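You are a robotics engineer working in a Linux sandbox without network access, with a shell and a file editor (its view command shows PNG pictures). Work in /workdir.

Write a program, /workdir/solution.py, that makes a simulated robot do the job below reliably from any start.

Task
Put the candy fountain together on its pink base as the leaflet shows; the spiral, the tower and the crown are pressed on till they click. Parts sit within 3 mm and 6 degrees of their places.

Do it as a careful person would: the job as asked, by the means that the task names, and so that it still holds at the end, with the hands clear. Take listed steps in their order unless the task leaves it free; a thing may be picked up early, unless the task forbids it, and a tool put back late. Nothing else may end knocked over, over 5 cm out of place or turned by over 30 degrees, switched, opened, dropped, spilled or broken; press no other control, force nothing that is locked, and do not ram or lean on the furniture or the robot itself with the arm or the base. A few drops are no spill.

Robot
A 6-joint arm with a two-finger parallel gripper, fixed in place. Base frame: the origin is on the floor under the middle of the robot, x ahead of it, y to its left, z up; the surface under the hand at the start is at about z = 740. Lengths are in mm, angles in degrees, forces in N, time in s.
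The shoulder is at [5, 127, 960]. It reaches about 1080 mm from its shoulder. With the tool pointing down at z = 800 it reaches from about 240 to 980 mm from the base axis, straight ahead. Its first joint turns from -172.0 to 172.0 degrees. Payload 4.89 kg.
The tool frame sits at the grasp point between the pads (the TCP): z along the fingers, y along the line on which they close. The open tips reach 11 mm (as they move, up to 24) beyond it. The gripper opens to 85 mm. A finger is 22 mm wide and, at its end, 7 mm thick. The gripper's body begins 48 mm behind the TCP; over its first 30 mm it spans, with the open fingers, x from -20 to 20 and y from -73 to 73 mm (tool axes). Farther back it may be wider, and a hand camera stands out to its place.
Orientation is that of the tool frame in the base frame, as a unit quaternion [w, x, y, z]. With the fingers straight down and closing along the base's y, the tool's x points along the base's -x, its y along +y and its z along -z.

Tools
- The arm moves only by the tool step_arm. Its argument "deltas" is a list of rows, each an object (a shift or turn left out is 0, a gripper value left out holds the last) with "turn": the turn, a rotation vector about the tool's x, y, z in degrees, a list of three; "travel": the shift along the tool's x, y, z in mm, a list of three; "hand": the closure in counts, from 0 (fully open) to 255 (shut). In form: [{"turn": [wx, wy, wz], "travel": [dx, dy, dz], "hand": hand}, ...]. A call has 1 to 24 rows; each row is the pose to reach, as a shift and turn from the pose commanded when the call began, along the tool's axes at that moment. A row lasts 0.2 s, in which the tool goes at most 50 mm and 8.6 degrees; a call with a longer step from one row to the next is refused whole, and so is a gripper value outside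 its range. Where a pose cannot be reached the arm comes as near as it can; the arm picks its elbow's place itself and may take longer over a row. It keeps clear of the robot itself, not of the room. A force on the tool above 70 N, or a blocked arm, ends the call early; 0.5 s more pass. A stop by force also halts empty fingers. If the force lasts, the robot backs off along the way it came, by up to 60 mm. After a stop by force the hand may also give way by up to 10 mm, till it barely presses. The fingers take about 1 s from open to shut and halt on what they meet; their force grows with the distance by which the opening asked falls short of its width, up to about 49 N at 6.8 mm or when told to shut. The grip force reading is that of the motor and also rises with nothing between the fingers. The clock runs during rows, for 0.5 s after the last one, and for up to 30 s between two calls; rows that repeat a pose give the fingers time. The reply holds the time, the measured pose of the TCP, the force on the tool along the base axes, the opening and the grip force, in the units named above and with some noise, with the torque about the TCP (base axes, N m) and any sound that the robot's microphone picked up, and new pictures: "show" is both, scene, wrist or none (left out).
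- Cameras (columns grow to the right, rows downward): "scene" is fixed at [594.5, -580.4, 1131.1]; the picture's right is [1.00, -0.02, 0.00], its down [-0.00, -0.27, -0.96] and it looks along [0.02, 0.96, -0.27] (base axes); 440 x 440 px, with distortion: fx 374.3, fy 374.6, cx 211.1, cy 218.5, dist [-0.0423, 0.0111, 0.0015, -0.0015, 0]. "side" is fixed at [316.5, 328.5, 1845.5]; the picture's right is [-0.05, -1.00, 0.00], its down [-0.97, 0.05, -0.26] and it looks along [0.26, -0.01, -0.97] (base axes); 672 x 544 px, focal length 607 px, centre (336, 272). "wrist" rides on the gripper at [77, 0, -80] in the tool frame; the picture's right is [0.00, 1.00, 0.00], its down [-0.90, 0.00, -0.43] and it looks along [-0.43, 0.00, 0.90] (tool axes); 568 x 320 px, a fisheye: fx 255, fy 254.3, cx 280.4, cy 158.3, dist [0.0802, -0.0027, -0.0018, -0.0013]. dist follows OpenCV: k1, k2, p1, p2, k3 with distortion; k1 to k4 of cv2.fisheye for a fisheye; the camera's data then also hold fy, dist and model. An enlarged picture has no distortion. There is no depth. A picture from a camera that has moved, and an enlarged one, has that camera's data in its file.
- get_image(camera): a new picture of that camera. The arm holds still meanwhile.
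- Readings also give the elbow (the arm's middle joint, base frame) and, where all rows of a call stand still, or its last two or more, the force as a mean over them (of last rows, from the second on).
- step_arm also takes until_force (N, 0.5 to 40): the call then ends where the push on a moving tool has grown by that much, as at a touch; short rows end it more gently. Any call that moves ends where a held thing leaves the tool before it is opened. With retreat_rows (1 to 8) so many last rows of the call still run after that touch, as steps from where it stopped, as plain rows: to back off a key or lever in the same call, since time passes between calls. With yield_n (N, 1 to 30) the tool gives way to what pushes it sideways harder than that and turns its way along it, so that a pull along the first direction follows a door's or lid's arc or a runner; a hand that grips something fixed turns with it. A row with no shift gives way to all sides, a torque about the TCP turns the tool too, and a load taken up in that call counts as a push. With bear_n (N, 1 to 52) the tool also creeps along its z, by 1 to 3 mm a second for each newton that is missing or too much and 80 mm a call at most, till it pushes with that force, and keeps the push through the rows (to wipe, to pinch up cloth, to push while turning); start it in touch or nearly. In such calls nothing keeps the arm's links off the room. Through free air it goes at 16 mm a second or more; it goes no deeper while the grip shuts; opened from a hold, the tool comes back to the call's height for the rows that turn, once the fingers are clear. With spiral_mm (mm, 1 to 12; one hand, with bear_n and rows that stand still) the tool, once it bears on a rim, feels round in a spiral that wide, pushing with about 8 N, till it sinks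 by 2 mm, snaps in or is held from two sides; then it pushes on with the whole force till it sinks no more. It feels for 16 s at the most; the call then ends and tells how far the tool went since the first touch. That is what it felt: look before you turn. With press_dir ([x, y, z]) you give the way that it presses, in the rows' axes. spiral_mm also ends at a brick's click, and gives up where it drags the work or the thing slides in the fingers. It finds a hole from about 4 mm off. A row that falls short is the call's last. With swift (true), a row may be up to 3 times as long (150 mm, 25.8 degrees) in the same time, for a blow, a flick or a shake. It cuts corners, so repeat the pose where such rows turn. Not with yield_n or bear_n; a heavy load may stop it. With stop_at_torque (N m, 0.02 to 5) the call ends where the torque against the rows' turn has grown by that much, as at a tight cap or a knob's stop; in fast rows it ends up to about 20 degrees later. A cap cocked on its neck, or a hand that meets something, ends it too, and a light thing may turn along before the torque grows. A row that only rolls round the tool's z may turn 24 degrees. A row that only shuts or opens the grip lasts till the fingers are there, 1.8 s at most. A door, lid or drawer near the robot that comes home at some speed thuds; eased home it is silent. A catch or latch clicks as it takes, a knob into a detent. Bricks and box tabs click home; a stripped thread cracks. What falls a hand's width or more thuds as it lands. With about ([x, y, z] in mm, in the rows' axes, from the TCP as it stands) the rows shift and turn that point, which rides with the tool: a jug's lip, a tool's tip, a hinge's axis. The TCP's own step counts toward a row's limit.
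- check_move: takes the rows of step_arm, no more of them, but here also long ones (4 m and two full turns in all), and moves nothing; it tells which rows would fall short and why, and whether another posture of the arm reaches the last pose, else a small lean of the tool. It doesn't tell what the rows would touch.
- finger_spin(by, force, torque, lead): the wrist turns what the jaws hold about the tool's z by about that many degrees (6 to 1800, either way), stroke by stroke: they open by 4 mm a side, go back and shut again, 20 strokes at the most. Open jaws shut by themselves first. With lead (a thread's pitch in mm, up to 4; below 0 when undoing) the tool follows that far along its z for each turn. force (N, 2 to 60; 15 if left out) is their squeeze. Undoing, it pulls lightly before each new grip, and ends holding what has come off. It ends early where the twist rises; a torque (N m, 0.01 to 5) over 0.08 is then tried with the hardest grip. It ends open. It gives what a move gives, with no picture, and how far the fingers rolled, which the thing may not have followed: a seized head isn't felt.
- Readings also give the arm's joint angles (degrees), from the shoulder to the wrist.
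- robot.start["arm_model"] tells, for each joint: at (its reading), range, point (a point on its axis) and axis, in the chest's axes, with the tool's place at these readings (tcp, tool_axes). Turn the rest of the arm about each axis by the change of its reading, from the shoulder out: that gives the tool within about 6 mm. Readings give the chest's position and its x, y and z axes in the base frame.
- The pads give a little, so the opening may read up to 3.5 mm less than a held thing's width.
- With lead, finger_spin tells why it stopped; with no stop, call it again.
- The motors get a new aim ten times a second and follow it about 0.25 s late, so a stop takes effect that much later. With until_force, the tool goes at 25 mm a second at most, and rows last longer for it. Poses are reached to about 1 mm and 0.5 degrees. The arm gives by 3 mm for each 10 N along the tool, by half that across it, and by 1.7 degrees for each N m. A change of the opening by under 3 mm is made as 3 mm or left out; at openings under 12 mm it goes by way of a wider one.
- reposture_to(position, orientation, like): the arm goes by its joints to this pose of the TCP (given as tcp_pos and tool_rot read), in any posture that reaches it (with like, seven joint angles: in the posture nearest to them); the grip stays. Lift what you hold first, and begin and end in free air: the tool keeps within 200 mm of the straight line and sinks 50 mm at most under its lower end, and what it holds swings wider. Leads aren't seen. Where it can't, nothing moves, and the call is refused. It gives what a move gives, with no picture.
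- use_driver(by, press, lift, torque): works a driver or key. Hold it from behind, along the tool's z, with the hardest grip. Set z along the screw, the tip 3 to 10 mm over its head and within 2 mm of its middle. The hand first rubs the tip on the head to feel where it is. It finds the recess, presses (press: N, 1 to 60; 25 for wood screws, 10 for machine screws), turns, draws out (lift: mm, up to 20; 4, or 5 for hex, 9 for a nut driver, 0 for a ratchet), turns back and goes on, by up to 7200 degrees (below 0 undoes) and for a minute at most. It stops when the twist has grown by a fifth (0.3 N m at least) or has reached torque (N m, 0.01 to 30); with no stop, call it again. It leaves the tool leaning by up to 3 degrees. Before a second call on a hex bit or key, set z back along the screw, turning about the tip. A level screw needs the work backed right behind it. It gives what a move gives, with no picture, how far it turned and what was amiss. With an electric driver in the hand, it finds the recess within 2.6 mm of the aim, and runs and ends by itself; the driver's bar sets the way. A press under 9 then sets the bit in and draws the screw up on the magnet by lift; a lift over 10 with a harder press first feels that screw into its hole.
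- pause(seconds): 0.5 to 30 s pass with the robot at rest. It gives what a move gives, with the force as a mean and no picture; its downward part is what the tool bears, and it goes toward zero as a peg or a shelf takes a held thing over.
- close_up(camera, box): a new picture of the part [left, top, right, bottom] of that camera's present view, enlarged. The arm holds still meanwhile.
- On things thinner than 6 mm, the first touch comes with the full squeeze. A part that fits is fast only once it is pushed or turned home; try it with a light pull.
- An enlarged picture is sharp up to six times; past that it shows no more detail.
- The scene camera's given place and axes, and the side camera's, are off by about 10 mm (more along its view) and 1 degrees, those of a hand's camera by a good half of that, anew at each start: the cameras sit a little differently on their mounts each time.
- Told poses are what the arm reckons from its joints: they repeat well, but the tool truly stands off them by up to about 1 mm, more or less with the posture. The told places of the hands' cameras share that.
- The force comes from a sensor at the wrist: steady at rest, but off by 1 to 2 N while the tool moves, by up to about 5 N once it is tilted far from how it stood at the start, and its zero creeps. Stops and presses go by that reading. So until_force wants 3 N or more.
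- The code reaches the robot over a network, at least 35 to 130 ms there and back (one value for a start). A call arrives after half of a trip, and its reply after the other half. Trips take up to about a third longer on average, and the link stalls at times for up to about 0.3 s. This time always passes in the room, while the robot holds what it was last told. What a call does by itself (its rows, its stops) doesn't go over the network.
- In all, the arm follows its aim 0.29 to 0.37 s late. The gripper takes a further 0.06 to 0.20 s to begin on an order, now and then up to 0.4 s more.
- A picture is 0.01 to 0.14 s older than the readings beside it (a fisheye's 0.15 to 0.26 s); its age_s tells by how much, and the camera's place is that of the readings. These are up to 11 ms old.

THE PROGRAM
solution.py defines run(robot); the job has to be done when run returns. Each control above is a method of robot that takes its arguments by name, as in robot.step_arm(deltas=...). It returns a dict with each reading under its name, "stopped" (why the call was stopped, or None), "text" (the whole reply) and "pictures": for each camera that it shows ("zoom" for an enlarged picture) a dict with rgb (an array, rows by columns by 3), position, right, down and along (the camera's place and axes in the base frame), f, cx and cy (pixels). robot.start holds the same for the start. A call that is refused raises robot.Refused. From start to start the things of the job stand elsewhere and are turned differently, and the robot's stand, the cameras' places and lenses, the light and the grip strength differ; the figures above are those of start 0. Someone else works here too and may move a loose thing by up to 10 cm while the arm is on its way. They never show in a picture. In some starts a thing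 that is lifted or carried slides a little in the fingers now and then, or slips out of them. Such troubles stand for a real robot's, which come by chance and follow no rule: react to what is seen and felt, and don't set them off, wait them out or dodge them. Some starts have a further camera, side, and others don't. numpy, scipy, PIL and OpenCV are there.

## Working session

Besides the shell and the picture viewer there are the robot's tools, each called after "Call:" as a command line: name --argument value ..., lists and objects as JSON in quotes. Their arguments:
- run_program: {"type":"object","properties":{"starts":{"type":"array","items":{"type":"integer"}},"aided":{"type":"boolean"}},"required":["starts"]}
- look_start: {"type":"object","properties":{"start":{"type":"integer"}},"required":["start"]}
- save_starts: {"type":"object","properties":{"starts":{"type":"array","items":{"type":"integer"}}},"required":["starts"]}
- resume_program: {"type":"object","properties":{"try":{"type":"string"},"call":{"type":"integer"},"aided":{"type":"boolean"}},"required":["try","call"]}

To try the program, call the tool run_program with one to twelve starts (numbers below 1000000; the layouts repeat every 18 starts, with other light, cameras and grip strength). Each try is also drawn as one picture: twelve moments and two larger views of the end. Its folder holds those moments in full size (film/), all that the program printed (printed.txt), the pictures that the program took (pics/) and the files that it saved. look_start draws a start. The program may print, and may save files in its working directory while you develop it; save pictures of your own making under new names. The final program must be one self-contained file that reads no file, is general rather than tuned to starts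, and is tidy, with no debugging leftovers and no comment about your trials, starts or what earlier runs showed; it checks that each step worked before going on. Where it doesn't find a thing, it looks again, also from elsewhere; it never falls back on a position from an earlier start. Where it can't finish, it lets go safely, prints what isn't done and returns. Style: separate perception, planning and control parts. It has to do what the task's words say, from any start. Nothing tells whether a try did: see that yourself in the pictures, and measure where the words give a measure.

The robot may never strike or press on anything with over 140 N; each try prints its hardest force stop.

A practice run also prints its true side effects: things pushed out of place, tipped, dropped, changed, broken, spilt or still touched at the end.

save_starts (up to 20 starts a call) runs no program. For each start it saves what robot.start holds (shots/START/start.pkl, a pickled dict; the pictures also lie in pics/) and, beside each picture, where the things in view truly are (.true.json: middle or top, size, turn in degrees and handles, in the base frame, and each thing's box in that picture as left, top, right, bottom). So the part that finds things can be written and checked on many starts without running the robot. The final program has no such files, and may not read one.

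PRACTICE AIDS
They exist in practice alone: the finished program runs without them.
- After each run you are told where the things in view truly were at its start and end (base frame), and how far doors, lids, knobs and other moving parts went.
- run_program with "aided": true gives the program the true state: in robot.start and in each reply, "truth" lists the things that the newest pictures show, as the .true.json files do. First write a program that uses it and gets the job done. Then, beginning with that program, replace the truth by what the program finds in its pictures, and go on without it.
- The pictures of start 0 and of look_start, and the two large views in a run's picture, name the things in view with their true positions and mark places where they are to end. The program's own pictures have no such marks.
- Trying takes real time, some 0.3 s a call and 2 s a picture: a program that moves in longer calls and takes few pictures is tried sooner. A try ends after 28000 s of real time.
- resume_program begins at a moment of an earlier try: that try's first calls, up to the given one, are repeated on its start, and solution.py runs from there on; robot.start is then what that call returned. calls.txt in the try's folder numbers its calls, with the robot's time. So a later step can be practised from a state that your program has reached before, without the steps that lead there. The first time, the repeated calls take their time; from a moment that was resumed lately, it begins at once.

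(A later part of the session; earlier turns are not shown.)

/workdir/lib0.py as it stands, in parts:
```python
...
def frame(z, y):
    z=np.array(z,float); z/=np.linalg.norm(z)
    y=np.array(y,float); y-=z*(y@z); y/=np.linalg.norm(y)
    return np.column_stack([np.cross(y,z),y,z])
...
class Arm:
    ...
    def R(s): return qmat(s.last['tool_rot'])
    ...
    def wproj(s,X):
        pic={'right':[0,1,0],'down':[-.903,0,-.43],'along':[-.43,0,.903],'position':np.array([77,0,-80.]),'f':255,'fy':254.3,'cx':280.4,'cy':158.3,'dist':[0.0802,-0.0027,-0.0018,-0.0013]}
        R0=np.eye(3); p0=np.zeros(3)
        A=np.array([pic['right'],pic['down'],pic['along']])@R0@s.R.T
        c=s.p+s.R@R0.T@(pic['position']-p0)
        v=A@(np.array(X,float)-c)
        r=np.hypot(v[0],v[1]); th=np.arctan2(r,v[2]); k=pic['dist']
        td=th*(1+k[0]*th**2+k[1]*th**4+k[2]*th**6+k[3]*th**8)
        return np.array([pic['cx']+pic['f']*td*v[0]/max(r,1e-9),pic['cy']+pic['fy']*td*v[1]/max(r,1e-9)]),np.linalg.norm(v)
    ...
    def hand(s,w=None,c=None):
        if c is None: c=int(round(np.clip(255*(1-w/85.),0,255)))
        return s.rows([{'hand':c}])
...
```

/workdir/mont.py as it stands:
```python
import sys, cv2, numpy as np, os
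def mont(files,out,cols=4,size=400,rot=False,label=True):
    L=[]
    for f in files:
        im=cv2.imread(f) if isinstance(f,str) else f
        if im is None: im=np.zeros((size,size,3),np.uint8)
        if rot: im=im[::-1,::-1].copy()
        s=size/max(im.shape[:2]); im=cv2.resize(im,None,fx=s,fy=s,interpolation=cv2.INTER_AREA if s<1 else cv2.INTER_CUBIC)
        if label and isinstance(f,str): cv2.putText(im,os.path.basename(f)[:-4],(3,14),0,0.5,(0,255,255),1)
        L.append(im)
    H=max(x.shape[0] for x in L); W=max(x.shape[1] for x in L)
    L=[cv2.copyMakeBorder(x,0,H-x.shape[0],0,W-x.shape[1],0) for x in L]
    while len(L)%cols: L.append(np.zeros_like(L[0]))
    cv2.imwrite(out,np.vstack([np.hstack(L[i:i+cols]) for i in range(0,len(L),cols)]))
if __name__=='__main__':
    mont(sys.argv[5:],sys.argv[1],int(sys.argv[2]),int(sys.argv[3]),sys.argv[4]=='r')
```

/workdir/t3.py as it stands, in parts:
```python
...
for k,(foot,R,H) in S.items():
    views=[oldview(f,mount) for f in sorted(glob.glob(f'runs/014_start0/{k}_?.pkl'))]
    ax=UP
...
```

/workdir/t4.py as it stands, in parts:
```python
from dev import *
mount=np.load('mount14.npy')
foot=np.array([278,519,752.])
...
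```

View /workdir/view/a.png

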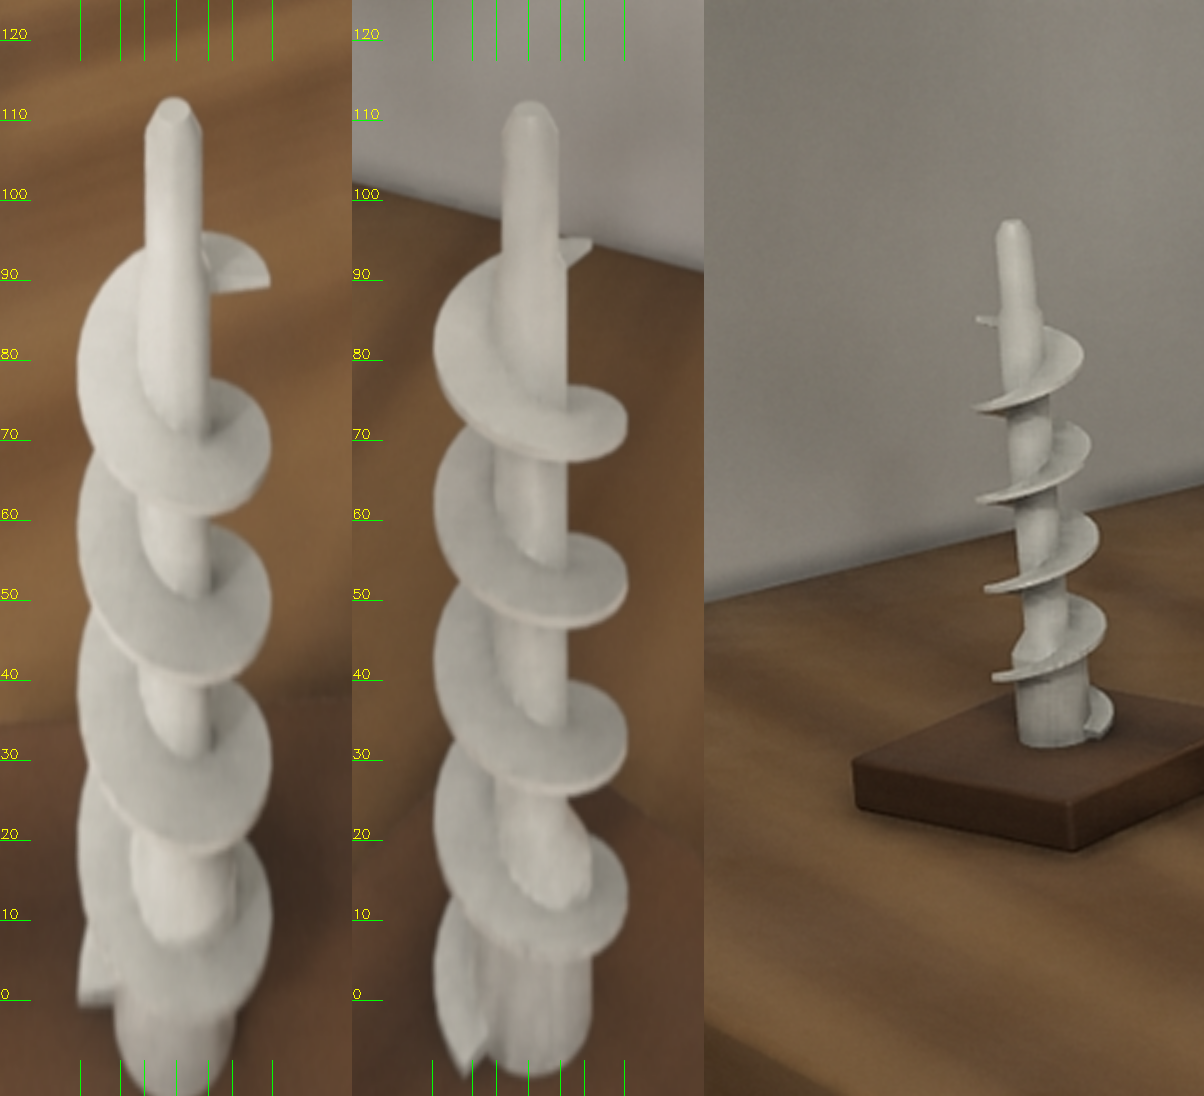

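```bash
cd /workdir && cat > src/a_head.py <<'E'
"""Puts the candy fountain together on its pink base.

The file has five sections: the parts, perception (with the hand camera), planning, control and the
job itself.  Lengths are in mm, forces in N, and angles in degrees where not said otherwise.
"""
import itertools
from collections import namedtuple

import cv2
import numpy as np
from scipy import ndimage
from scipy.spatial.transform import Rotation

X, Y, UP = np.eye(3)


def unit(v):
    v = np.asarray(v, float)
    return v / np.maximum(np.linalg.norm(v, axis=-1, keepdims=True), 1e-12)


def turn(axis, degrees):
    """The rotation matrix for a turn about an axis."""
    return Rotation.from_rotvec(unit(axis) * np.radians(degrees)).as_matrix()


def heading(degrees):
    """Level unit vectors at these angles from the x axis."""
    angle = np.radians(np.asarray(degrees, float))
    return np.stack([np.cos(angle), np.sin(angle), np.zeros_like(angle)], axis=-1)


def azimuth(v):
    return float(np.degrees(np.arctan2(v[1], v[0])))


def angle_between(a, b):
    return float(np.degrees(np.arccos(np.clip(unit(a) @ unit(b), -1.0, 1.0))))


def rotation_between(first, second):
    """The rotation vector, in the first's axes, that takes one orientation to another."""
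    return Rotation.from_matrix(first.T @ second).as_rotvec(degrees=True)


def swing(a, b):
    """The smallest rotation that takes direction a to direction b."""
    normal = np.cross(a, b)
    return turn(normal if np.linalg.norm(normal) > 1e-9 else X, angle_between(a, b))


def level_distance(a, b):
    return float(np.hypot(a[0] - b[0], a[1] - b[1]))


def lattice(*ranges):
    """All combinations of the values in some ranges, one a row."""
    return np.stack(np.meshgrid(*ranges, indexing="ij"), axis=-1).reshape(-1, len(ranges)).astype(float)


def around(reach, step):
    """Evenly spaced values from -reach to reach."""
    count = int(np.ceil(reach / step))
    return step * np.arange(-count, count + 1)


class Frame(namedtuple("Frame", "p R")):
    """A place and the matrix of its axes.  A part's frame is at its foot, with z toward its top."""

    def __matmul__(self, other):
        return Frame(self.points(other.p), self.R @ other.R)

    def points(self, local):
        return local @ self.R.T + self.p

    def local(self, points):
        return (points - self.p) @ self.R

    def at(self, height):
        return self.p + height * self.axis

    def shifted(self, shift):
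        return Frame(self.p + shift, self.R)

    def turned(self, rotation, pivot):
        return Frame(pivot + rotation @ (self.p - pivot), rotation @ self.R)

    def spun(self, degrees):
        return Frame(self.p, self.R @ turn(UP, degrees))

    @property
    def inverse(self):
        return Frame(-self.p @ self.R, self.R.T)

    @property
    def axis(self):
        return self.R[:, 2]

    @property
    def tilt(self):
        return angle_between(self.axis, UP)
E
cat > src/b_parts.py <<'E'


# ======================================================================================
# The parts
# ======================================================================================

class Shape:
    """A round part, in its own frame.

    section: its wall as (radius, height) corners, counter-clockwise.
    rings:   the circles (radius, height) that show as edges in a picture.
    flanks:  the stretches of wall whose outline shows as an edge.
    """
    spins = (0,)

    def __init__(self, name, colour, section, rings, flanks=()):
        self.name, self.colour = name, colour
        self.section = np.array(section, float)
        self.rings = np.array(rings, float).reshape(-1, 2)
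        self.flanks = np.array(flanks, float).reshape(-1, 2, 2)
        self.envelope = self.section
        self.radius, self.height = self.section.max(axis=0)

    @property
    def size(self):
        """The radius of a ball round the part's middle that holds it."""
        return float(np.hypot(self.radius, self.height / 2))

    def edges(self, eye):
        """Points on the edges that the part could show to an eye, and the edges' directions."""
        facing = azimuth(eye)
        points, directions = [], []
        for radius, height in self.rings:
            angles = facing + np.linspace(0, 360, int(np.clip(2.2 * radius, 24, 72)), endpoint=False)
            points.append(height * UP + radius * heading(angles))
            directions.append(heading(angles + 90))
        for (r1, h1), (r2, h2) in self.flanks:
            cosine = (r1 + (r2 - r1) / (h2 - h1) * (eye[2] - h1)) / max(np.hypot(*eye[:2]), 1e-6)
            count = int(max(3, abs(h2 - h1) / 2.5))
            for side in (-1, 1) if abs(cosine) < 0.97 else ():
                out = heading(facing + side * np.degrees(np.arccos(cosine)))
                run = (r2 - r1) * out + (h2 - h1) * UP
                points.append(h1 * UP + r1 * out + (np.arange(count)[:, None] + 0.5) / count * run)
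                directions.append(np.tile(unit(run), (count, 1)))
        return np.vstack(points), np.vstack(directions)

    def hides(self, points, eye):
        """Which points the part hides from an eye."""
        rays = unit(eye - points)
        height, climb = points[:, 2:], np.where(np.abs(rays[:, 2:]) < 1e-6, 1e-6, rays[:, 2:])
        a, b, c = ((u * v)[:, :2].sum(axis=1, keepdims=True)
                   for u, v in ((rays, rays), (points, rays), (points, points)))
        (r1, h1), (r2, h2) = self.section.T, np.roll(self.section, -1, axis=0).T
        flat = np.abs(h2 - h1) < 1e-6
        reach = (h1[flat] - height) / climb
        radius = np.sqrt(np.maximum(a * reach ** 2 + 2 * b * reach + c, 0.0))
        hidden = ((reach > 0.8) & ((radius - r1[flat]) * (radius - r2[flat]) < 0)).any(axis=1)
        r1, h1, r2, h2 = r1[~flat], h1[~flat], r2[~flat], h2[~flat]
        slope = (r2 - r1) / (h2 - h1)
        wall, growth = r1 + slope * (height - h1), slope * climb
        a, b, c = a - growth ** 2, b - wall * growth, c - wall ** 2
        a = np.where(np.abs(a) < 1e-9, 1e-9, a)
        square = b * b - a * c
        for sign in (-1.0, 1.0):
            reach = (-b + sign * np.sqrt(np.maximum(square, 0.0))) / a
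            met = height + reach * climb
            hidden |= ((square > 1e-4) & (reach > 0.8) & ((met - h1) * (met - h2) < 0)).any(axis=1)
        return hidden

    def skin(self, spacing):
        """Points spread over the part's surface, and the normals there."""
        points, normals = [], []
        for start, end in zip(self.section, np.roll(self.section, -1, axis=0)):
            count = int(np.ceil(np.linalg.norm(end - start) / spacing))
            along = unit(end - start)
            for radius, height in start + (np.arange(count)[:, None] + 0.5) / count * (end - start):
                out = heading(37 * len(points) + np.linspace(0, 360, int(6.3 * radius / spacing) + 3, False))
                points.append(radius * out + height * UP)
                normals.append(along[1] * out - along[0] * UP)
        return np.vstack(points), np.vstack(normals)

    def distance(self, points):
        """How far points are from the part; below 0 inside it."""
        flat = np.column_stack([np.hypot(points[:, 0], points[:, 1]), points[:, 2]])[:, None] - self.envelope
        runs = np.roll(self.envelope, -1, axis=0) - self.envelope
        shares = np.clip((flat * runs).sum(axis=2) / (runs ** 2).sum(axis=1), 0.0, 1.0)
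        gap = np.linalg.norm(flat - shares[..., None] * runs, axis=2).min(axis=1)
        spanned = (flat[..., 1] > 0) != (flat[..., 1] > runs[:, 1])
        crossed = spanned & ((flat[..., 1] * runs[:, 0] - flat[..., 0] * runs[:, 1]) * runs[:, 1] > 0)
        return np.where(crossed.sum(axis=1) % 2 == 1, -gap, gap)


class Auger(Shape):
    """A round core with a right-handed flight that starts on its x axis."""
    spins = tuple(range(0, 360, 30))

    def __init__(self, name, colour, section, rings, flanks, radius, pitch, turns, start):
        super().__init__(name, colour, section, rings, flanks)
        self.radius, self.pitch, self.turns, self.start = radius, pitch, turns, start
        top = start + pitch * turns + 1.0
        self.envelope = np.vstack([[(0, 0), (radius, 0), (radius, top)], self.section[self.section[:, 1] > top]])

    def edges(self, eye):
        points, directions = super().edges(eye)
        angles = np.arange(6, 360 * self.turns, 12)
        rim = self.radius * heading(angles) + (self.start + self.pitch * angles / 360)[:, None] * UP
        run = unit(self.radius * heading(angles + 90) + self.pitch / (2 * np.pi) * UP)
        return np.vstack([points, rim]), np.vstack([directions, run])

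    def hides(self, points, eye):
        path = points[:, None] + np.arange(1.0, 100.0, 1.5)[:, None] * unit(eye - points)[:, None]
        angle = np.unwrap(np.arctan2(path[..., 1], path[..., 0]), axis=1) / (2 * np.pi)
        rise = (path[..., 2] - self.start) / self.pitch
        within = (np.hypot(path[..., 0], path[..., 1]) < self.radius - 0.2) & (rise > 0) & (rise < self.turns)
        crossed = np.diff(np.floor(rise - angle), axis=1) != 0
        return super().hides(points, eye) | (crossed & within[:, 1:]).any(axis=1)


def tier_shape(name, radius, bore, height):
    """A dome under a short collar."""
    neck = bore + 3.1
    sweep = np.radians([0, 15, 30, 45, 60, 75, 90])
    dome = np.column_stack([neck + (radius - neck) * np.cos(sweep) ** 1.25, (height - 9.0) * np.sin(sweep)])
    inside = dome[-3::-1] - [1.5, 0.0]
    section = [*dome, (neck, height), (bore, height), (bore, height - 12), (bore + 2, height - 14),
               (neck, height - 14), (neck, height - 11), *inside]
    return Shape(name, "metal", section, [(bore, height), (neck, height)])


BASE = Shape("base", "pale",
             [(0, 0), (60, 0), (66, 8), (67, 20), (65.5, 32), (61, 51.5), (56.8, 53), (56.8, 57.2), (52.6, 57.2),
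              (50.4, 54), (50.4, 52.5), (4, 52.5), (4, 92), (2.6, 95), (0, 95)],
             [(56.8, 57.2), (52.6, 57.2), (2.6, 95)], [[(4, 53), (4, 92)]])
BASIN = Shape("basin", "metal",
              [(4.7, 0), (50, 0), (50, 4), (66, 10), (76, 18), (79.4, 24), (79.4, 36.2), (76.8, 36.2), (76.8, 24),
               (74, 20), (65, 12), (50, 7), (45, 3), (10.4, 3), (10.4, 16.2), (4.7, 16.2)],
              [(79.4, 36.2), (76.8, 36.2), (4.7, 16.2)])
SEAL = Shape("seal", "red",
             [(5.5, 0), (10, 0), (10, 9), (5.5, 9), (4.3, 7.8), (4.3, 1.2)],
             [(10, 9), (10, 0), (4.3, 7.8)], [[(10, 0), (10, 9)]])
SPIRAL = Auger("spiral", "pale",
               [(0, 0), (7.5, 0), (7.5, 18), (4.5, 22), (4.5, 89), (3.5, 93), (3.5, 108.5), (2, 111.5), (0, 111.5)],
               [(7.5, 0), (2, 111.5)], [[(7.5, 0), (7.5, 18)], [(4.5, 22), (4.5, 89)], [(3.5, 93), (3.5, 108.5)]],
               radius=12.0, pitch=19.6, turns=4.5, start=1.5)
TOWER = Shape("tower", "pale",
              [(15.4, 0), (24, 0), (25, 1), (25, 51), (22, 51), (22, 76), (19, 76), (19, 100), (16, 100), (16, 128),
               (13.5, 128), (13.5, 3)],
              [(15.4, 0), (25, 1), (25, 51), (22, 76), (19, 100), (16, 128), (13.5, 128)],
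              [[(25, 1), (25, 51)], [(22, 51), (22, 76)], [(19, 76), (19, 100)], [(16, 100), (16, 128)]])
LARGE = tier_shape("large tier", 60.0, 22.35, 32.2)
MEDIUM = tier_shape("medium tier", 49.0, 19.4, 29.0)
SMALL = tier_shape("small tier", 38.0, 16.45, 26.0)
GUIDE = Shape("guide", "black",
              [(3.8, 0), (11, 0), (13, 2), (13, 7), (16, 7), (16, 16), (3.8, 16)],
              [(16, 16), (16, 7), (3.8, 16), (9.7, 16)], [[(16, 7), (16, 16)]])
CROWN = Shape("crown", "metal",
              [(17.5, 0), (19.5, 0), (19.5, 20), (27, 30), (27, 31.3), (25.6, 31.3), (18, 20.9), (10.9, 20.9),
               (10.9, 19), (16.5, 19), (16.5, 2)],
              [(27, 31.3), (25.6, 31.3), (10.9, 20.9), (18, 20.9)])
PIN_CIRCLE, PIN_TOP = 27.5, 18.0


def tip_reach(opening):
    """How far the fingertips reach beyond the TCP at an opening."""
    return float(np.interp(opening, [15, 21, 31, 41, 52.4, 68.3, 85.3], [24.5, 24.3, 23.8, 22.8, 20.8, 17.1, 11.2]))


def finger_boxes(opening):
    """The fingers and their links as boxes (lowest and highest corner) in the tool's frame."""
    gap, tip = opening / 2.0, tip_reach(opening)
    right = np.array([((-11, gap, tip - 38), (11, gap + 7.5, tip)),
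                      ((-8, gap + 7, tip - 38), (8, gap + 13, tip - 3)),
                      ((-14, gap, tip - 50), (14, gap + 20, tip - 36)),
                      ((-20, min(gap, 13), tip - 60), (20, gap + 31, tip - 42)),
                      ((-20, 0, -78), (20, 60 + 0.15 * opening, -48))], float)
    return np.vstack([right, np.sort(right * [1, -1, 1], axis=1)])
E
cat > src/c_vision.py <<'E'


# ======================================================================================
# Perception: pictures, and fitting a part's edges to them
# ======================================================================================

EDGE_CONTRAST = 0.06    # a step in colour, as a share of the brightness, that counts as half an edge
Fit = namedtuple("Fit", "pose match count")


class View:
    """One picture of the hand camera.  mount is the error of its told pose: a turn (rad) and a shift."""

    def __init__(self, picture, mount, tool, opening):
        self.picture, self.tool, self.opening = picture, tool, opening
        self.rgb = cv2.GaussianBlur(np.asarray(picture["rgb"], np.float32), (0, 0), 0.7)
        self.fields = {}
        self.remount(mount)

    def remount(self, mount):
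        told = Rotation.from_matrix(np.column_stack([self.picture[k] for k in ("right", "down", "along")]))
        self.R = (told * Rotation.from_rotvec(mount[:3])).as_matrix()
        self.eye = np.asarray(self.picture["position"], float) + told.apply(mount[3:])

    def project(self, points):
        return pixels((points - self.eye) @ self.R, self.picture) - 0.5

    def grain(self, point):
        """The width of a pixel at a point."""
        return float(np.linalg.norm(point - self.eye)) / self.picture["f"]

    def frames(self, points):
        """Which points fall in the picture."""
        uv = self.project(points)
        return ((uv > 3) & (uv < np.array(self.rgb.shape[1::-1]) - 4)).all(axis=-1)

    def shows(self, points):
        """Which points fall in the picture and are not behind the robot's own hand."""
        seen = self.frames(points)
        seen[seen] = ~behind_hand(self.tool.local(points[seen]), self.tool.local(self.eye), self.opening)
        return seen

    def read(self, layer, points):
        """A layer of the picture at points in space."""
        uv = self.project(points).astype(np.float32)
        grid = uv.reshape(-1, uv.shape[-2], 2)
        found = [cv2.remap(layer, grid[k:k + 30000], None, cv2.INTER_LINEAR) for k in range(0, len(grid), 30000)]
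        return np.concatenate(found).reshape(uv.shape[:-1] + layer.shape[2:])

    def edge_field(self, blur):
        """The picture's edges as vectors at twice their normals' angles, smeared by so many pixels."""
        blur = max(round(blur * 2) / 2, 0.5)
        if blur not in self.fields:
            level = cv2.GaussianBlur(self.rgb.mean(axis=2), (0, 0), 2.0)[..., None] + 25.0
            smooth = cv2.GaussianBlur(self.rgb, (0, 0), 0.7)
            du, dv = (cv2.Sobel(smooth, cv2.CV_32F, *order) / (3 * level) for order in ((1, 0), (0, 1)))
            uu, vv, uv = (du * du).sum(axis=2), (dv * dv).sum(axis=2), (du * dv).sum(axis=2)
            field = np.dstack([uu - vv, 2 * uv]) / (uu + vv + 4 * EDGE_CONTRAST ** 2)[..., None]
            self.fields[blur] = cv2.GaussianBlur(field, (0, 0), blur)
        return self.fields[blur]


def pixels(rays, lens):
    """Where rays, given in a camera's axes, meet its picture."""
    side, depth = rays[..., :2], rays[..., 2:]
    if lens.get("model") == "fisheye":
        off_axis = np.maximum(np.linalg.norm(side, axis=-1, keepdims=True), 1e-9)
        angle = np.minimum(np.arctan2(off_axis, depth), 1.5)
        flat = side / off_axis * angle * np.polyval([*lens["dist"][3::-1], 1.0], angle ** 2)
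    else:
        flat = side / np.maximum(depth, 1.0)
    return flat * [lens["f"], lens.get("fy", lens["f"])] + [lens["cx"], lens["cy"]]


def behind_hand(points, eye, opening):
    """Which points, in the tool's frame, the fingers and their links hide from the eye."""
    hidden = np.zeros(len(points), bool)
    rays = points - eye
    rays[np.abs(rays) < 1e-9] = 1e-9
    for low, high in finger_boxes(opening):
        first, second = (low - 1.0 - eye) / rays, (high + 1.0 - eye) / rays
        enter, leave = np.minimum(first, second).max(axis=1), np.maximum(first, second).min(axis=1)
        hidden |= (enter < leave) & (enter < 1.0) & (leave > 0.0)
    return hidden


def unhidden(view, points, parts):
    """Which points a view shows, past the hand and the parts (a shape's pose by shape)."""
    seen = view.shows(points)
    for shape, pose in parts.items():
        if seen.any():
            seen[seen] = ~shape.hides(pose.local(points[seen]), pose.local(view.eye))
    return seen


def visible_edges(view, group, others):
    """The edge points of a group of parts that a view can show, with the directions along and across them."""
    found = [(pose, *shape.edges(pose.local(view.eye))) for shape, pose in group.items()]
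    points = np.vstack([pose.points(local) for pose, local, _ in found])
    directions = np.vstack([runs @ pose.R.T for pose, _, runs in found])
    normals = np.cross(directions, unit(points - view.eye))
    keep = unhidden(view, points, {**others, **group}) & (np.linalg.norm(normals, axis=1) > 0.15)
    return points[keep], directions[keep], unit(normals[keep])


def edge_scores(view, points, directions, shifts, step):
    """How well edge points fall on the picture's edges, for each of some shifts that lie a step apart."""
    if len(points) < 12:
        return np.zeros(len(shifts))
    du, dv = unit(view.project(points + 0.1 * directions) - view.project(points)).T
    field = view.read(view.edge_field(0.5 * step / view.grain(points.mean(axis=0))), points + shifts[:, None])
    return (field[..., 0] * (dv * dv - du * du) - field[..., 1] * 2 * du * dv).mean(axis=1)


def edge_offsets(view, points, directions, normals, reach):
    """How far across each expected edge the nearest real one lies, and how sure that is (0 to 1)."""
    grain = view.grain(points.mean(axis=0))
    reach = max(reach, 1.5 * grain)
    step = max(0.8 * grain, reach / 16.0)
    offsets = around(reach + 3 * step, step)
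    line = points[:, None] + offsets[:, None] * normals[:, None]
    tone = sum(view.read(view.rgb, line + side * grain * directions[:, None]) for side in (-1.5, 0, 1.5)) / 3
    slope = np.linalg.norm(tone[:, 3:] + tone[:, 2:-1] - tone[:, 1:-2] - tone[:, :-3], axis=2) / 2
    before, here, after = slope[:, :-2], slope[:, 1:-1], slope[:, 2:]
    between = np.clip((after - before) / np.maximum(2 * here - before - after, 1e-6), -1, 1)
    places = offsets[2:-3] + 0.5 * step * (1 + between)
    contrast = here / (tone[:, 2:-3].mean(axis=2) + 25.0)
    sure = np.where((here >= before) & (here > after), contrast ** 2 / (contrast ** 2 + EDGE_CONTRAST ** 2), 0.0)
    best = (sure * np.exp(-2.0 * (places / reach) ** 2)).argmax(axis=1)
    rows = np.arange(len(points))
    return places[rows, best], sure[rows, best]


def edge_terms(view, group, others, reach):
    """The visible edge points, their normals, the offsets to the real edges and the weights of these."""
    points, directions, normals = visible_edges(view, group, others)
    if not len(points):
        return points, normals, np.zeros(0), np.zeros(0)
    offsets, sure = edge_offsets(view, points, directions, normals, reach)
    scale = 0.5 * max(reach, 1.5 * view.grain(points.mean(axis=0)))
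    return points, normals, offsets, sure / (1.0 + (offsets / scale) ** 4)


def refine(views, group, others, slack, start=2.0, axes=np.eye(3)):
    """Moves a group of parts as one till its edges lie on those in the views.

    slack: how far it is thought to be off along the three axes and round them.
    Gives the moved group, the share of its visible edges that were found, and how many were visible.
    """
    shape, pose = next(iter(group.items()))
    pivot = pose.at(shape.height / 2)
    stiffness = 1.0 / np.r_[slack[:3], np.radians(slack[3:])] ** 2
    total, weights = np.zeros(6), np.zeros(0)
    for reach in np.r_[np.geomspace(start, 0.7, 6), 0.7]:
        terms = zip(*(edge_terms(view, group, others, reach) for view in views))
        points, normals, offsets, weights = map(np.concatenate, terms)
        if len(points) < 12:
            return group, 0.0, len(points)
        rows = np.hstack([normals @ axes, np.cross(points - pivot, normals) @ axes])
        weighted = rows.T * weights / (0.5 * reach) ** 2
        change = np.linalg.solve(weighted @ rows + np.diag(stiffness), weighted @ offsets - stiffness * total)
        rotation, shift = Rotation.from_rotvec(axes @ change[3:]).as_matrix(), axes @ change[:3]
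        group = {shape: pose.turned(rotation, pivot).shifted(shift) for shape, pose in group.items()}
        total, pivot = total + change, pivot + shift
    return group, float(weights.mean()), len(weights)


def best_fit(view, shape, guesses, shifts, step, others, slack, axes=np.eye(3), tries=3):
    """The pose that fits a view best among some guesses, each shifted in all the given ways."""
    ranked = []
    for guess in guesses:
        scores = edge_scores(view, *visible_edges(view, {shape: guess}, others)[:2], shifts, step)
        ranked.append((scores.max(), guess.shifted(shifts[scores.argmax()])))
    fits = []
    for _, guess in sorted(ranked, key=lambda entry: -entry[0])[:tries]:
        group, match, count = refine([view], {shape: guess}, others, slack, max(1.5 * step, 1.5), axes)
        fits.append(Fit(group[shape], match, count))
    return max(fits, key=lambda fit: fit.match)
E
cat > dev.py <<'E'
import glob, pickle, json, os, time
from mont import mont
for _f in sorted(glob.glob('/workdir/src/*.py')): exec(compile(open(_f).read(), _f, 'exec'))
np.set_printoptions(precision=2,suppress=True,linewidth=160)
def oldview(f, mount=np.zeros(6)):
    d=pickle.load(open(f,'rb'))
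    return View(d['pic'],mount,Frame(d['p'],d['R']),d['opening'])
def overlay(view, group, scale=1, text=None, others={}):
    im=np.asarray(view.picture['rgb'])[:,:,::-1].astype(np.uint8).copy()
    if scale!=1: im=cv2.resize(im,None,fx=scale,fy=scale,interpolation=cv2.INTER_CUBIC)
    if group:
        P,N,o,w=edge_terms(view,group,others,0.7)
        for u,ww in zip((view.project(P)+0.5)*scale-0.5,w): cv2.circle(im,(int(u[0]*16),int(u[1]*16)),18,(0,255,0) if ww>0.4 else (255,0,255),-1,cv2.LINE_AA,4)
    if text: cv2.putText(im,text,(3,im.shape[0]-8),0,0.7,(0,255,255),2)
    return im
E
cat > t5.py <<'E'
from dev import *
import copy
mount=np.load('mount14.npy')
I=np.eye(3)
S={'base':(BASE,[585.8,384.8,740]),'basin':(BASIN,[479.8,559,740]),'seal':(SEAL,[411,379,740]),'large':(LARGE,[744.5,261.2,740]),'medium':(MEDIUM,[672.4,108.8,740]),'small':(SMALL,[840.2,119.7,740]),'guide':(GUIDE,[853,309,740]),'crown':(CROWN,[936.3,165.2,740]),'spiral':(SPIRAL,[278,519,752]),'tower':(TOWER,[0,0,0])}
ims=[]
for k,(sh,p) in S.items():
    pose=Frame(np.array(p,float),I); slack=np.array([5,5,.01,.01,.01,30])
    if k=='spiral': pose=pose.spun(-27); slack[3:5]=1
    if k=='tower': pose=Frame(np.array([445,789,765.])-64*heading(75),swing(UP,heading(75))); slack=np.array([5,5,.3,.5,.5,5])
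    views=[oldview(f,mount) for f in sorted(glob.glob(f'runs/014_start0/{k}_?.pkl'))]
    g,m,c=refine(views,{sh:pose},{},slack); pose=g[sh]
    per=[refine([v],g,{},slack,1.2) for v in views]
    print(k,pose.p,round(m,2),[(round(x[1],2),np.linalg.norm(x[0][sh].p-pose.p).round(2).item()) for x in per])
    # per-feature corrections
    out=[]
    for kind,n in (('ring',len(sh.rings)),('flank',len(sh.flanks))):
        for j in range(n):
            s=Shape(sh.name,'',sh.section,sh.rings[j:j+1] if kind=='ring' else [(0.01,-50)],sh.flanks[j:j+1] if kind=='flank' else ())
            A=[];b=[];W=[]
            for v,x in zip(views,per):
                q=x[0][sh]
                P,N,o,w=edge_terms(v,{s:q},{sh:q},1.2); L=q.local(P); ok=L[:,2]>-20; n_=N@q.R
                A.append(np.column_stack([(unit(L*[1,1,0])*n_).sum(1),n_[:,2]])[ok]);b.append(o[ok]);W.append(w[ok])
            A=np.vstack(A);b=np.hstack(b);W=np.hstack(W)
            if len(b): 
                d=np.linalg.solve((A.T*W)@A+0.05*np.eye(2),(A.T*W)@b)
                out.append(f"{kind}{(sh.rings[j] if kind=='ring' else sh.flanks[j][0])+d} w{W.mean():.2f}")
    print('    ',' '.join(out))
    for i in (0,1): ims.append(overlay(views[i],per[i][0]))
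mont(ims,'view/a.png',5,390)
E
time python3 t5.py
```

```text
base [585.82 384.49 740.01] 0.8 [(0.84, 0.15), (0.82, 0.27), (0.78, 0.23), (0.83, 0.16), (0.74, 0.21), (0.9, 0.1), (0.84, 0.18), (0.89, 0.12)]
     ring[56.79 57.26] w0.93 ring[52.68 57.21] w0.82 ring[ 2.58 94.94] w0.91 flank[ 3.92 53.  ] w0.70
basin [479.88 559.02 740.  ] 0.88 [(0.95, 0.24), (0.93, 0.18), (0.97, 0.2), (0.94, 0.21), (0.95, 0.31)]
     ring[79.43 35.99] w0.99 ring[76.72 36.42] w0.92 ring[ 4.76 16.08] w0.99
seal [410.88 379.37 740.  ] 0.76 [(0.89, 0.15), (0.92, 0.18), (0.89, 0.34), (0.9, 0.35), (0.9, 0.36)]
     ring[10.    8.99] w0.94 ring[ 9.92 -0.09] w0.86 ring[4.48 7.76] w0.96 flank[ 9.92 -0.  ] w0.91
large [744.62 261.2  740.  ] 0.62 [(0.7, 0.27), (0.85, 0.17), (0.63, 0.69), (0.71, 0.09), (0.7, 0.24)]
     ring[22.36 32.22] w0.99 ring[25.51 32.22] w0.48
medium [672.38 108.8  740.  ] 0.75 [(0.8, 0.13), (0.9, 0.25), (0.68, 0.17), (0.69, 0.03), (0.72, 0.31), (0.92, 0.31)]
     ring[19.38 29.  ] w0.99 ring[22.52 28.99] w0.61
small [840.11 119.7  740.  ] 0.71 [(0.82, 0.28), (0.92, 0.69), (0.81, 0.1), (0.84, 0.14), (0.79, 0.1), (0.95, 0.59)]
     ring[16.44 26.  ] w0.99 ring[19.56 25.99] w0.75
guide [852.21 309.64 740.01] 0.69 [(0.84, 0.08), (0.84, 0.85), (0.88, 0.22), (0.86, 0.48), (0.83, 0.15)]
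     ring[15.97 15.97] w0.91 ring[15.84  6.58] w0.77 ring[ 3.99 16.02] w0.96 ring[ 9.9  16.01] w0.88 flank[15.85  7.  ] w0.85
crown [936.29 165.17 740.  ] 0.78 [(0.89, 0.05), (0.83, 0.38), (0.84, 0.31), (0.91, 0.21), (0.87, 0.28), (0.79, 0.16)]
     ring[27.03 31.34] w0.99 ring[25.55 31.3 ] w0.75 ring[10.9  20.85] w0.99 ring[17.97 20.79] w0.73
spiral [277.91 518.06 752.01] 0.65 [(0.67, 0.21), (0.69, 0.32), (0.66, 0.23), (0.75, 0.1), (0.7, 0.18), (0.7, 0.1)]
     ring[ 7.4  -0.14] w0.99 ring[  2.07 111.53] w0.69 flank[ 7.51 -0.  ] w0.65 flank[ 4.43 22.  ] w0.68 flank[ 3.45 93.  ] w0.70
tower [428.43 727.1  765.54] 0.71 [(0.78, 0.35), (0.79, 0.34), (0.8, 0.18), (0.77, 0.63)]
     ring[15.3  -0.06] w0.71 ring[24.98  1.14] w0.67 ring[24.47 51.36] w0.47 ring[22.15 75.86] w0.92 ring[ 19.18 100.02] w0.92 ring[ 15.94 127.88] w0.98 flank[24.97  1.  ] w0.98 flank[22.04 51.  ] w0.99 flank[19.09 76.  ] w0.99 flank[ 16.11 100.  ] w0.99
real	0m2.119s
user	0m2.086s
sys	0m0.148s
```

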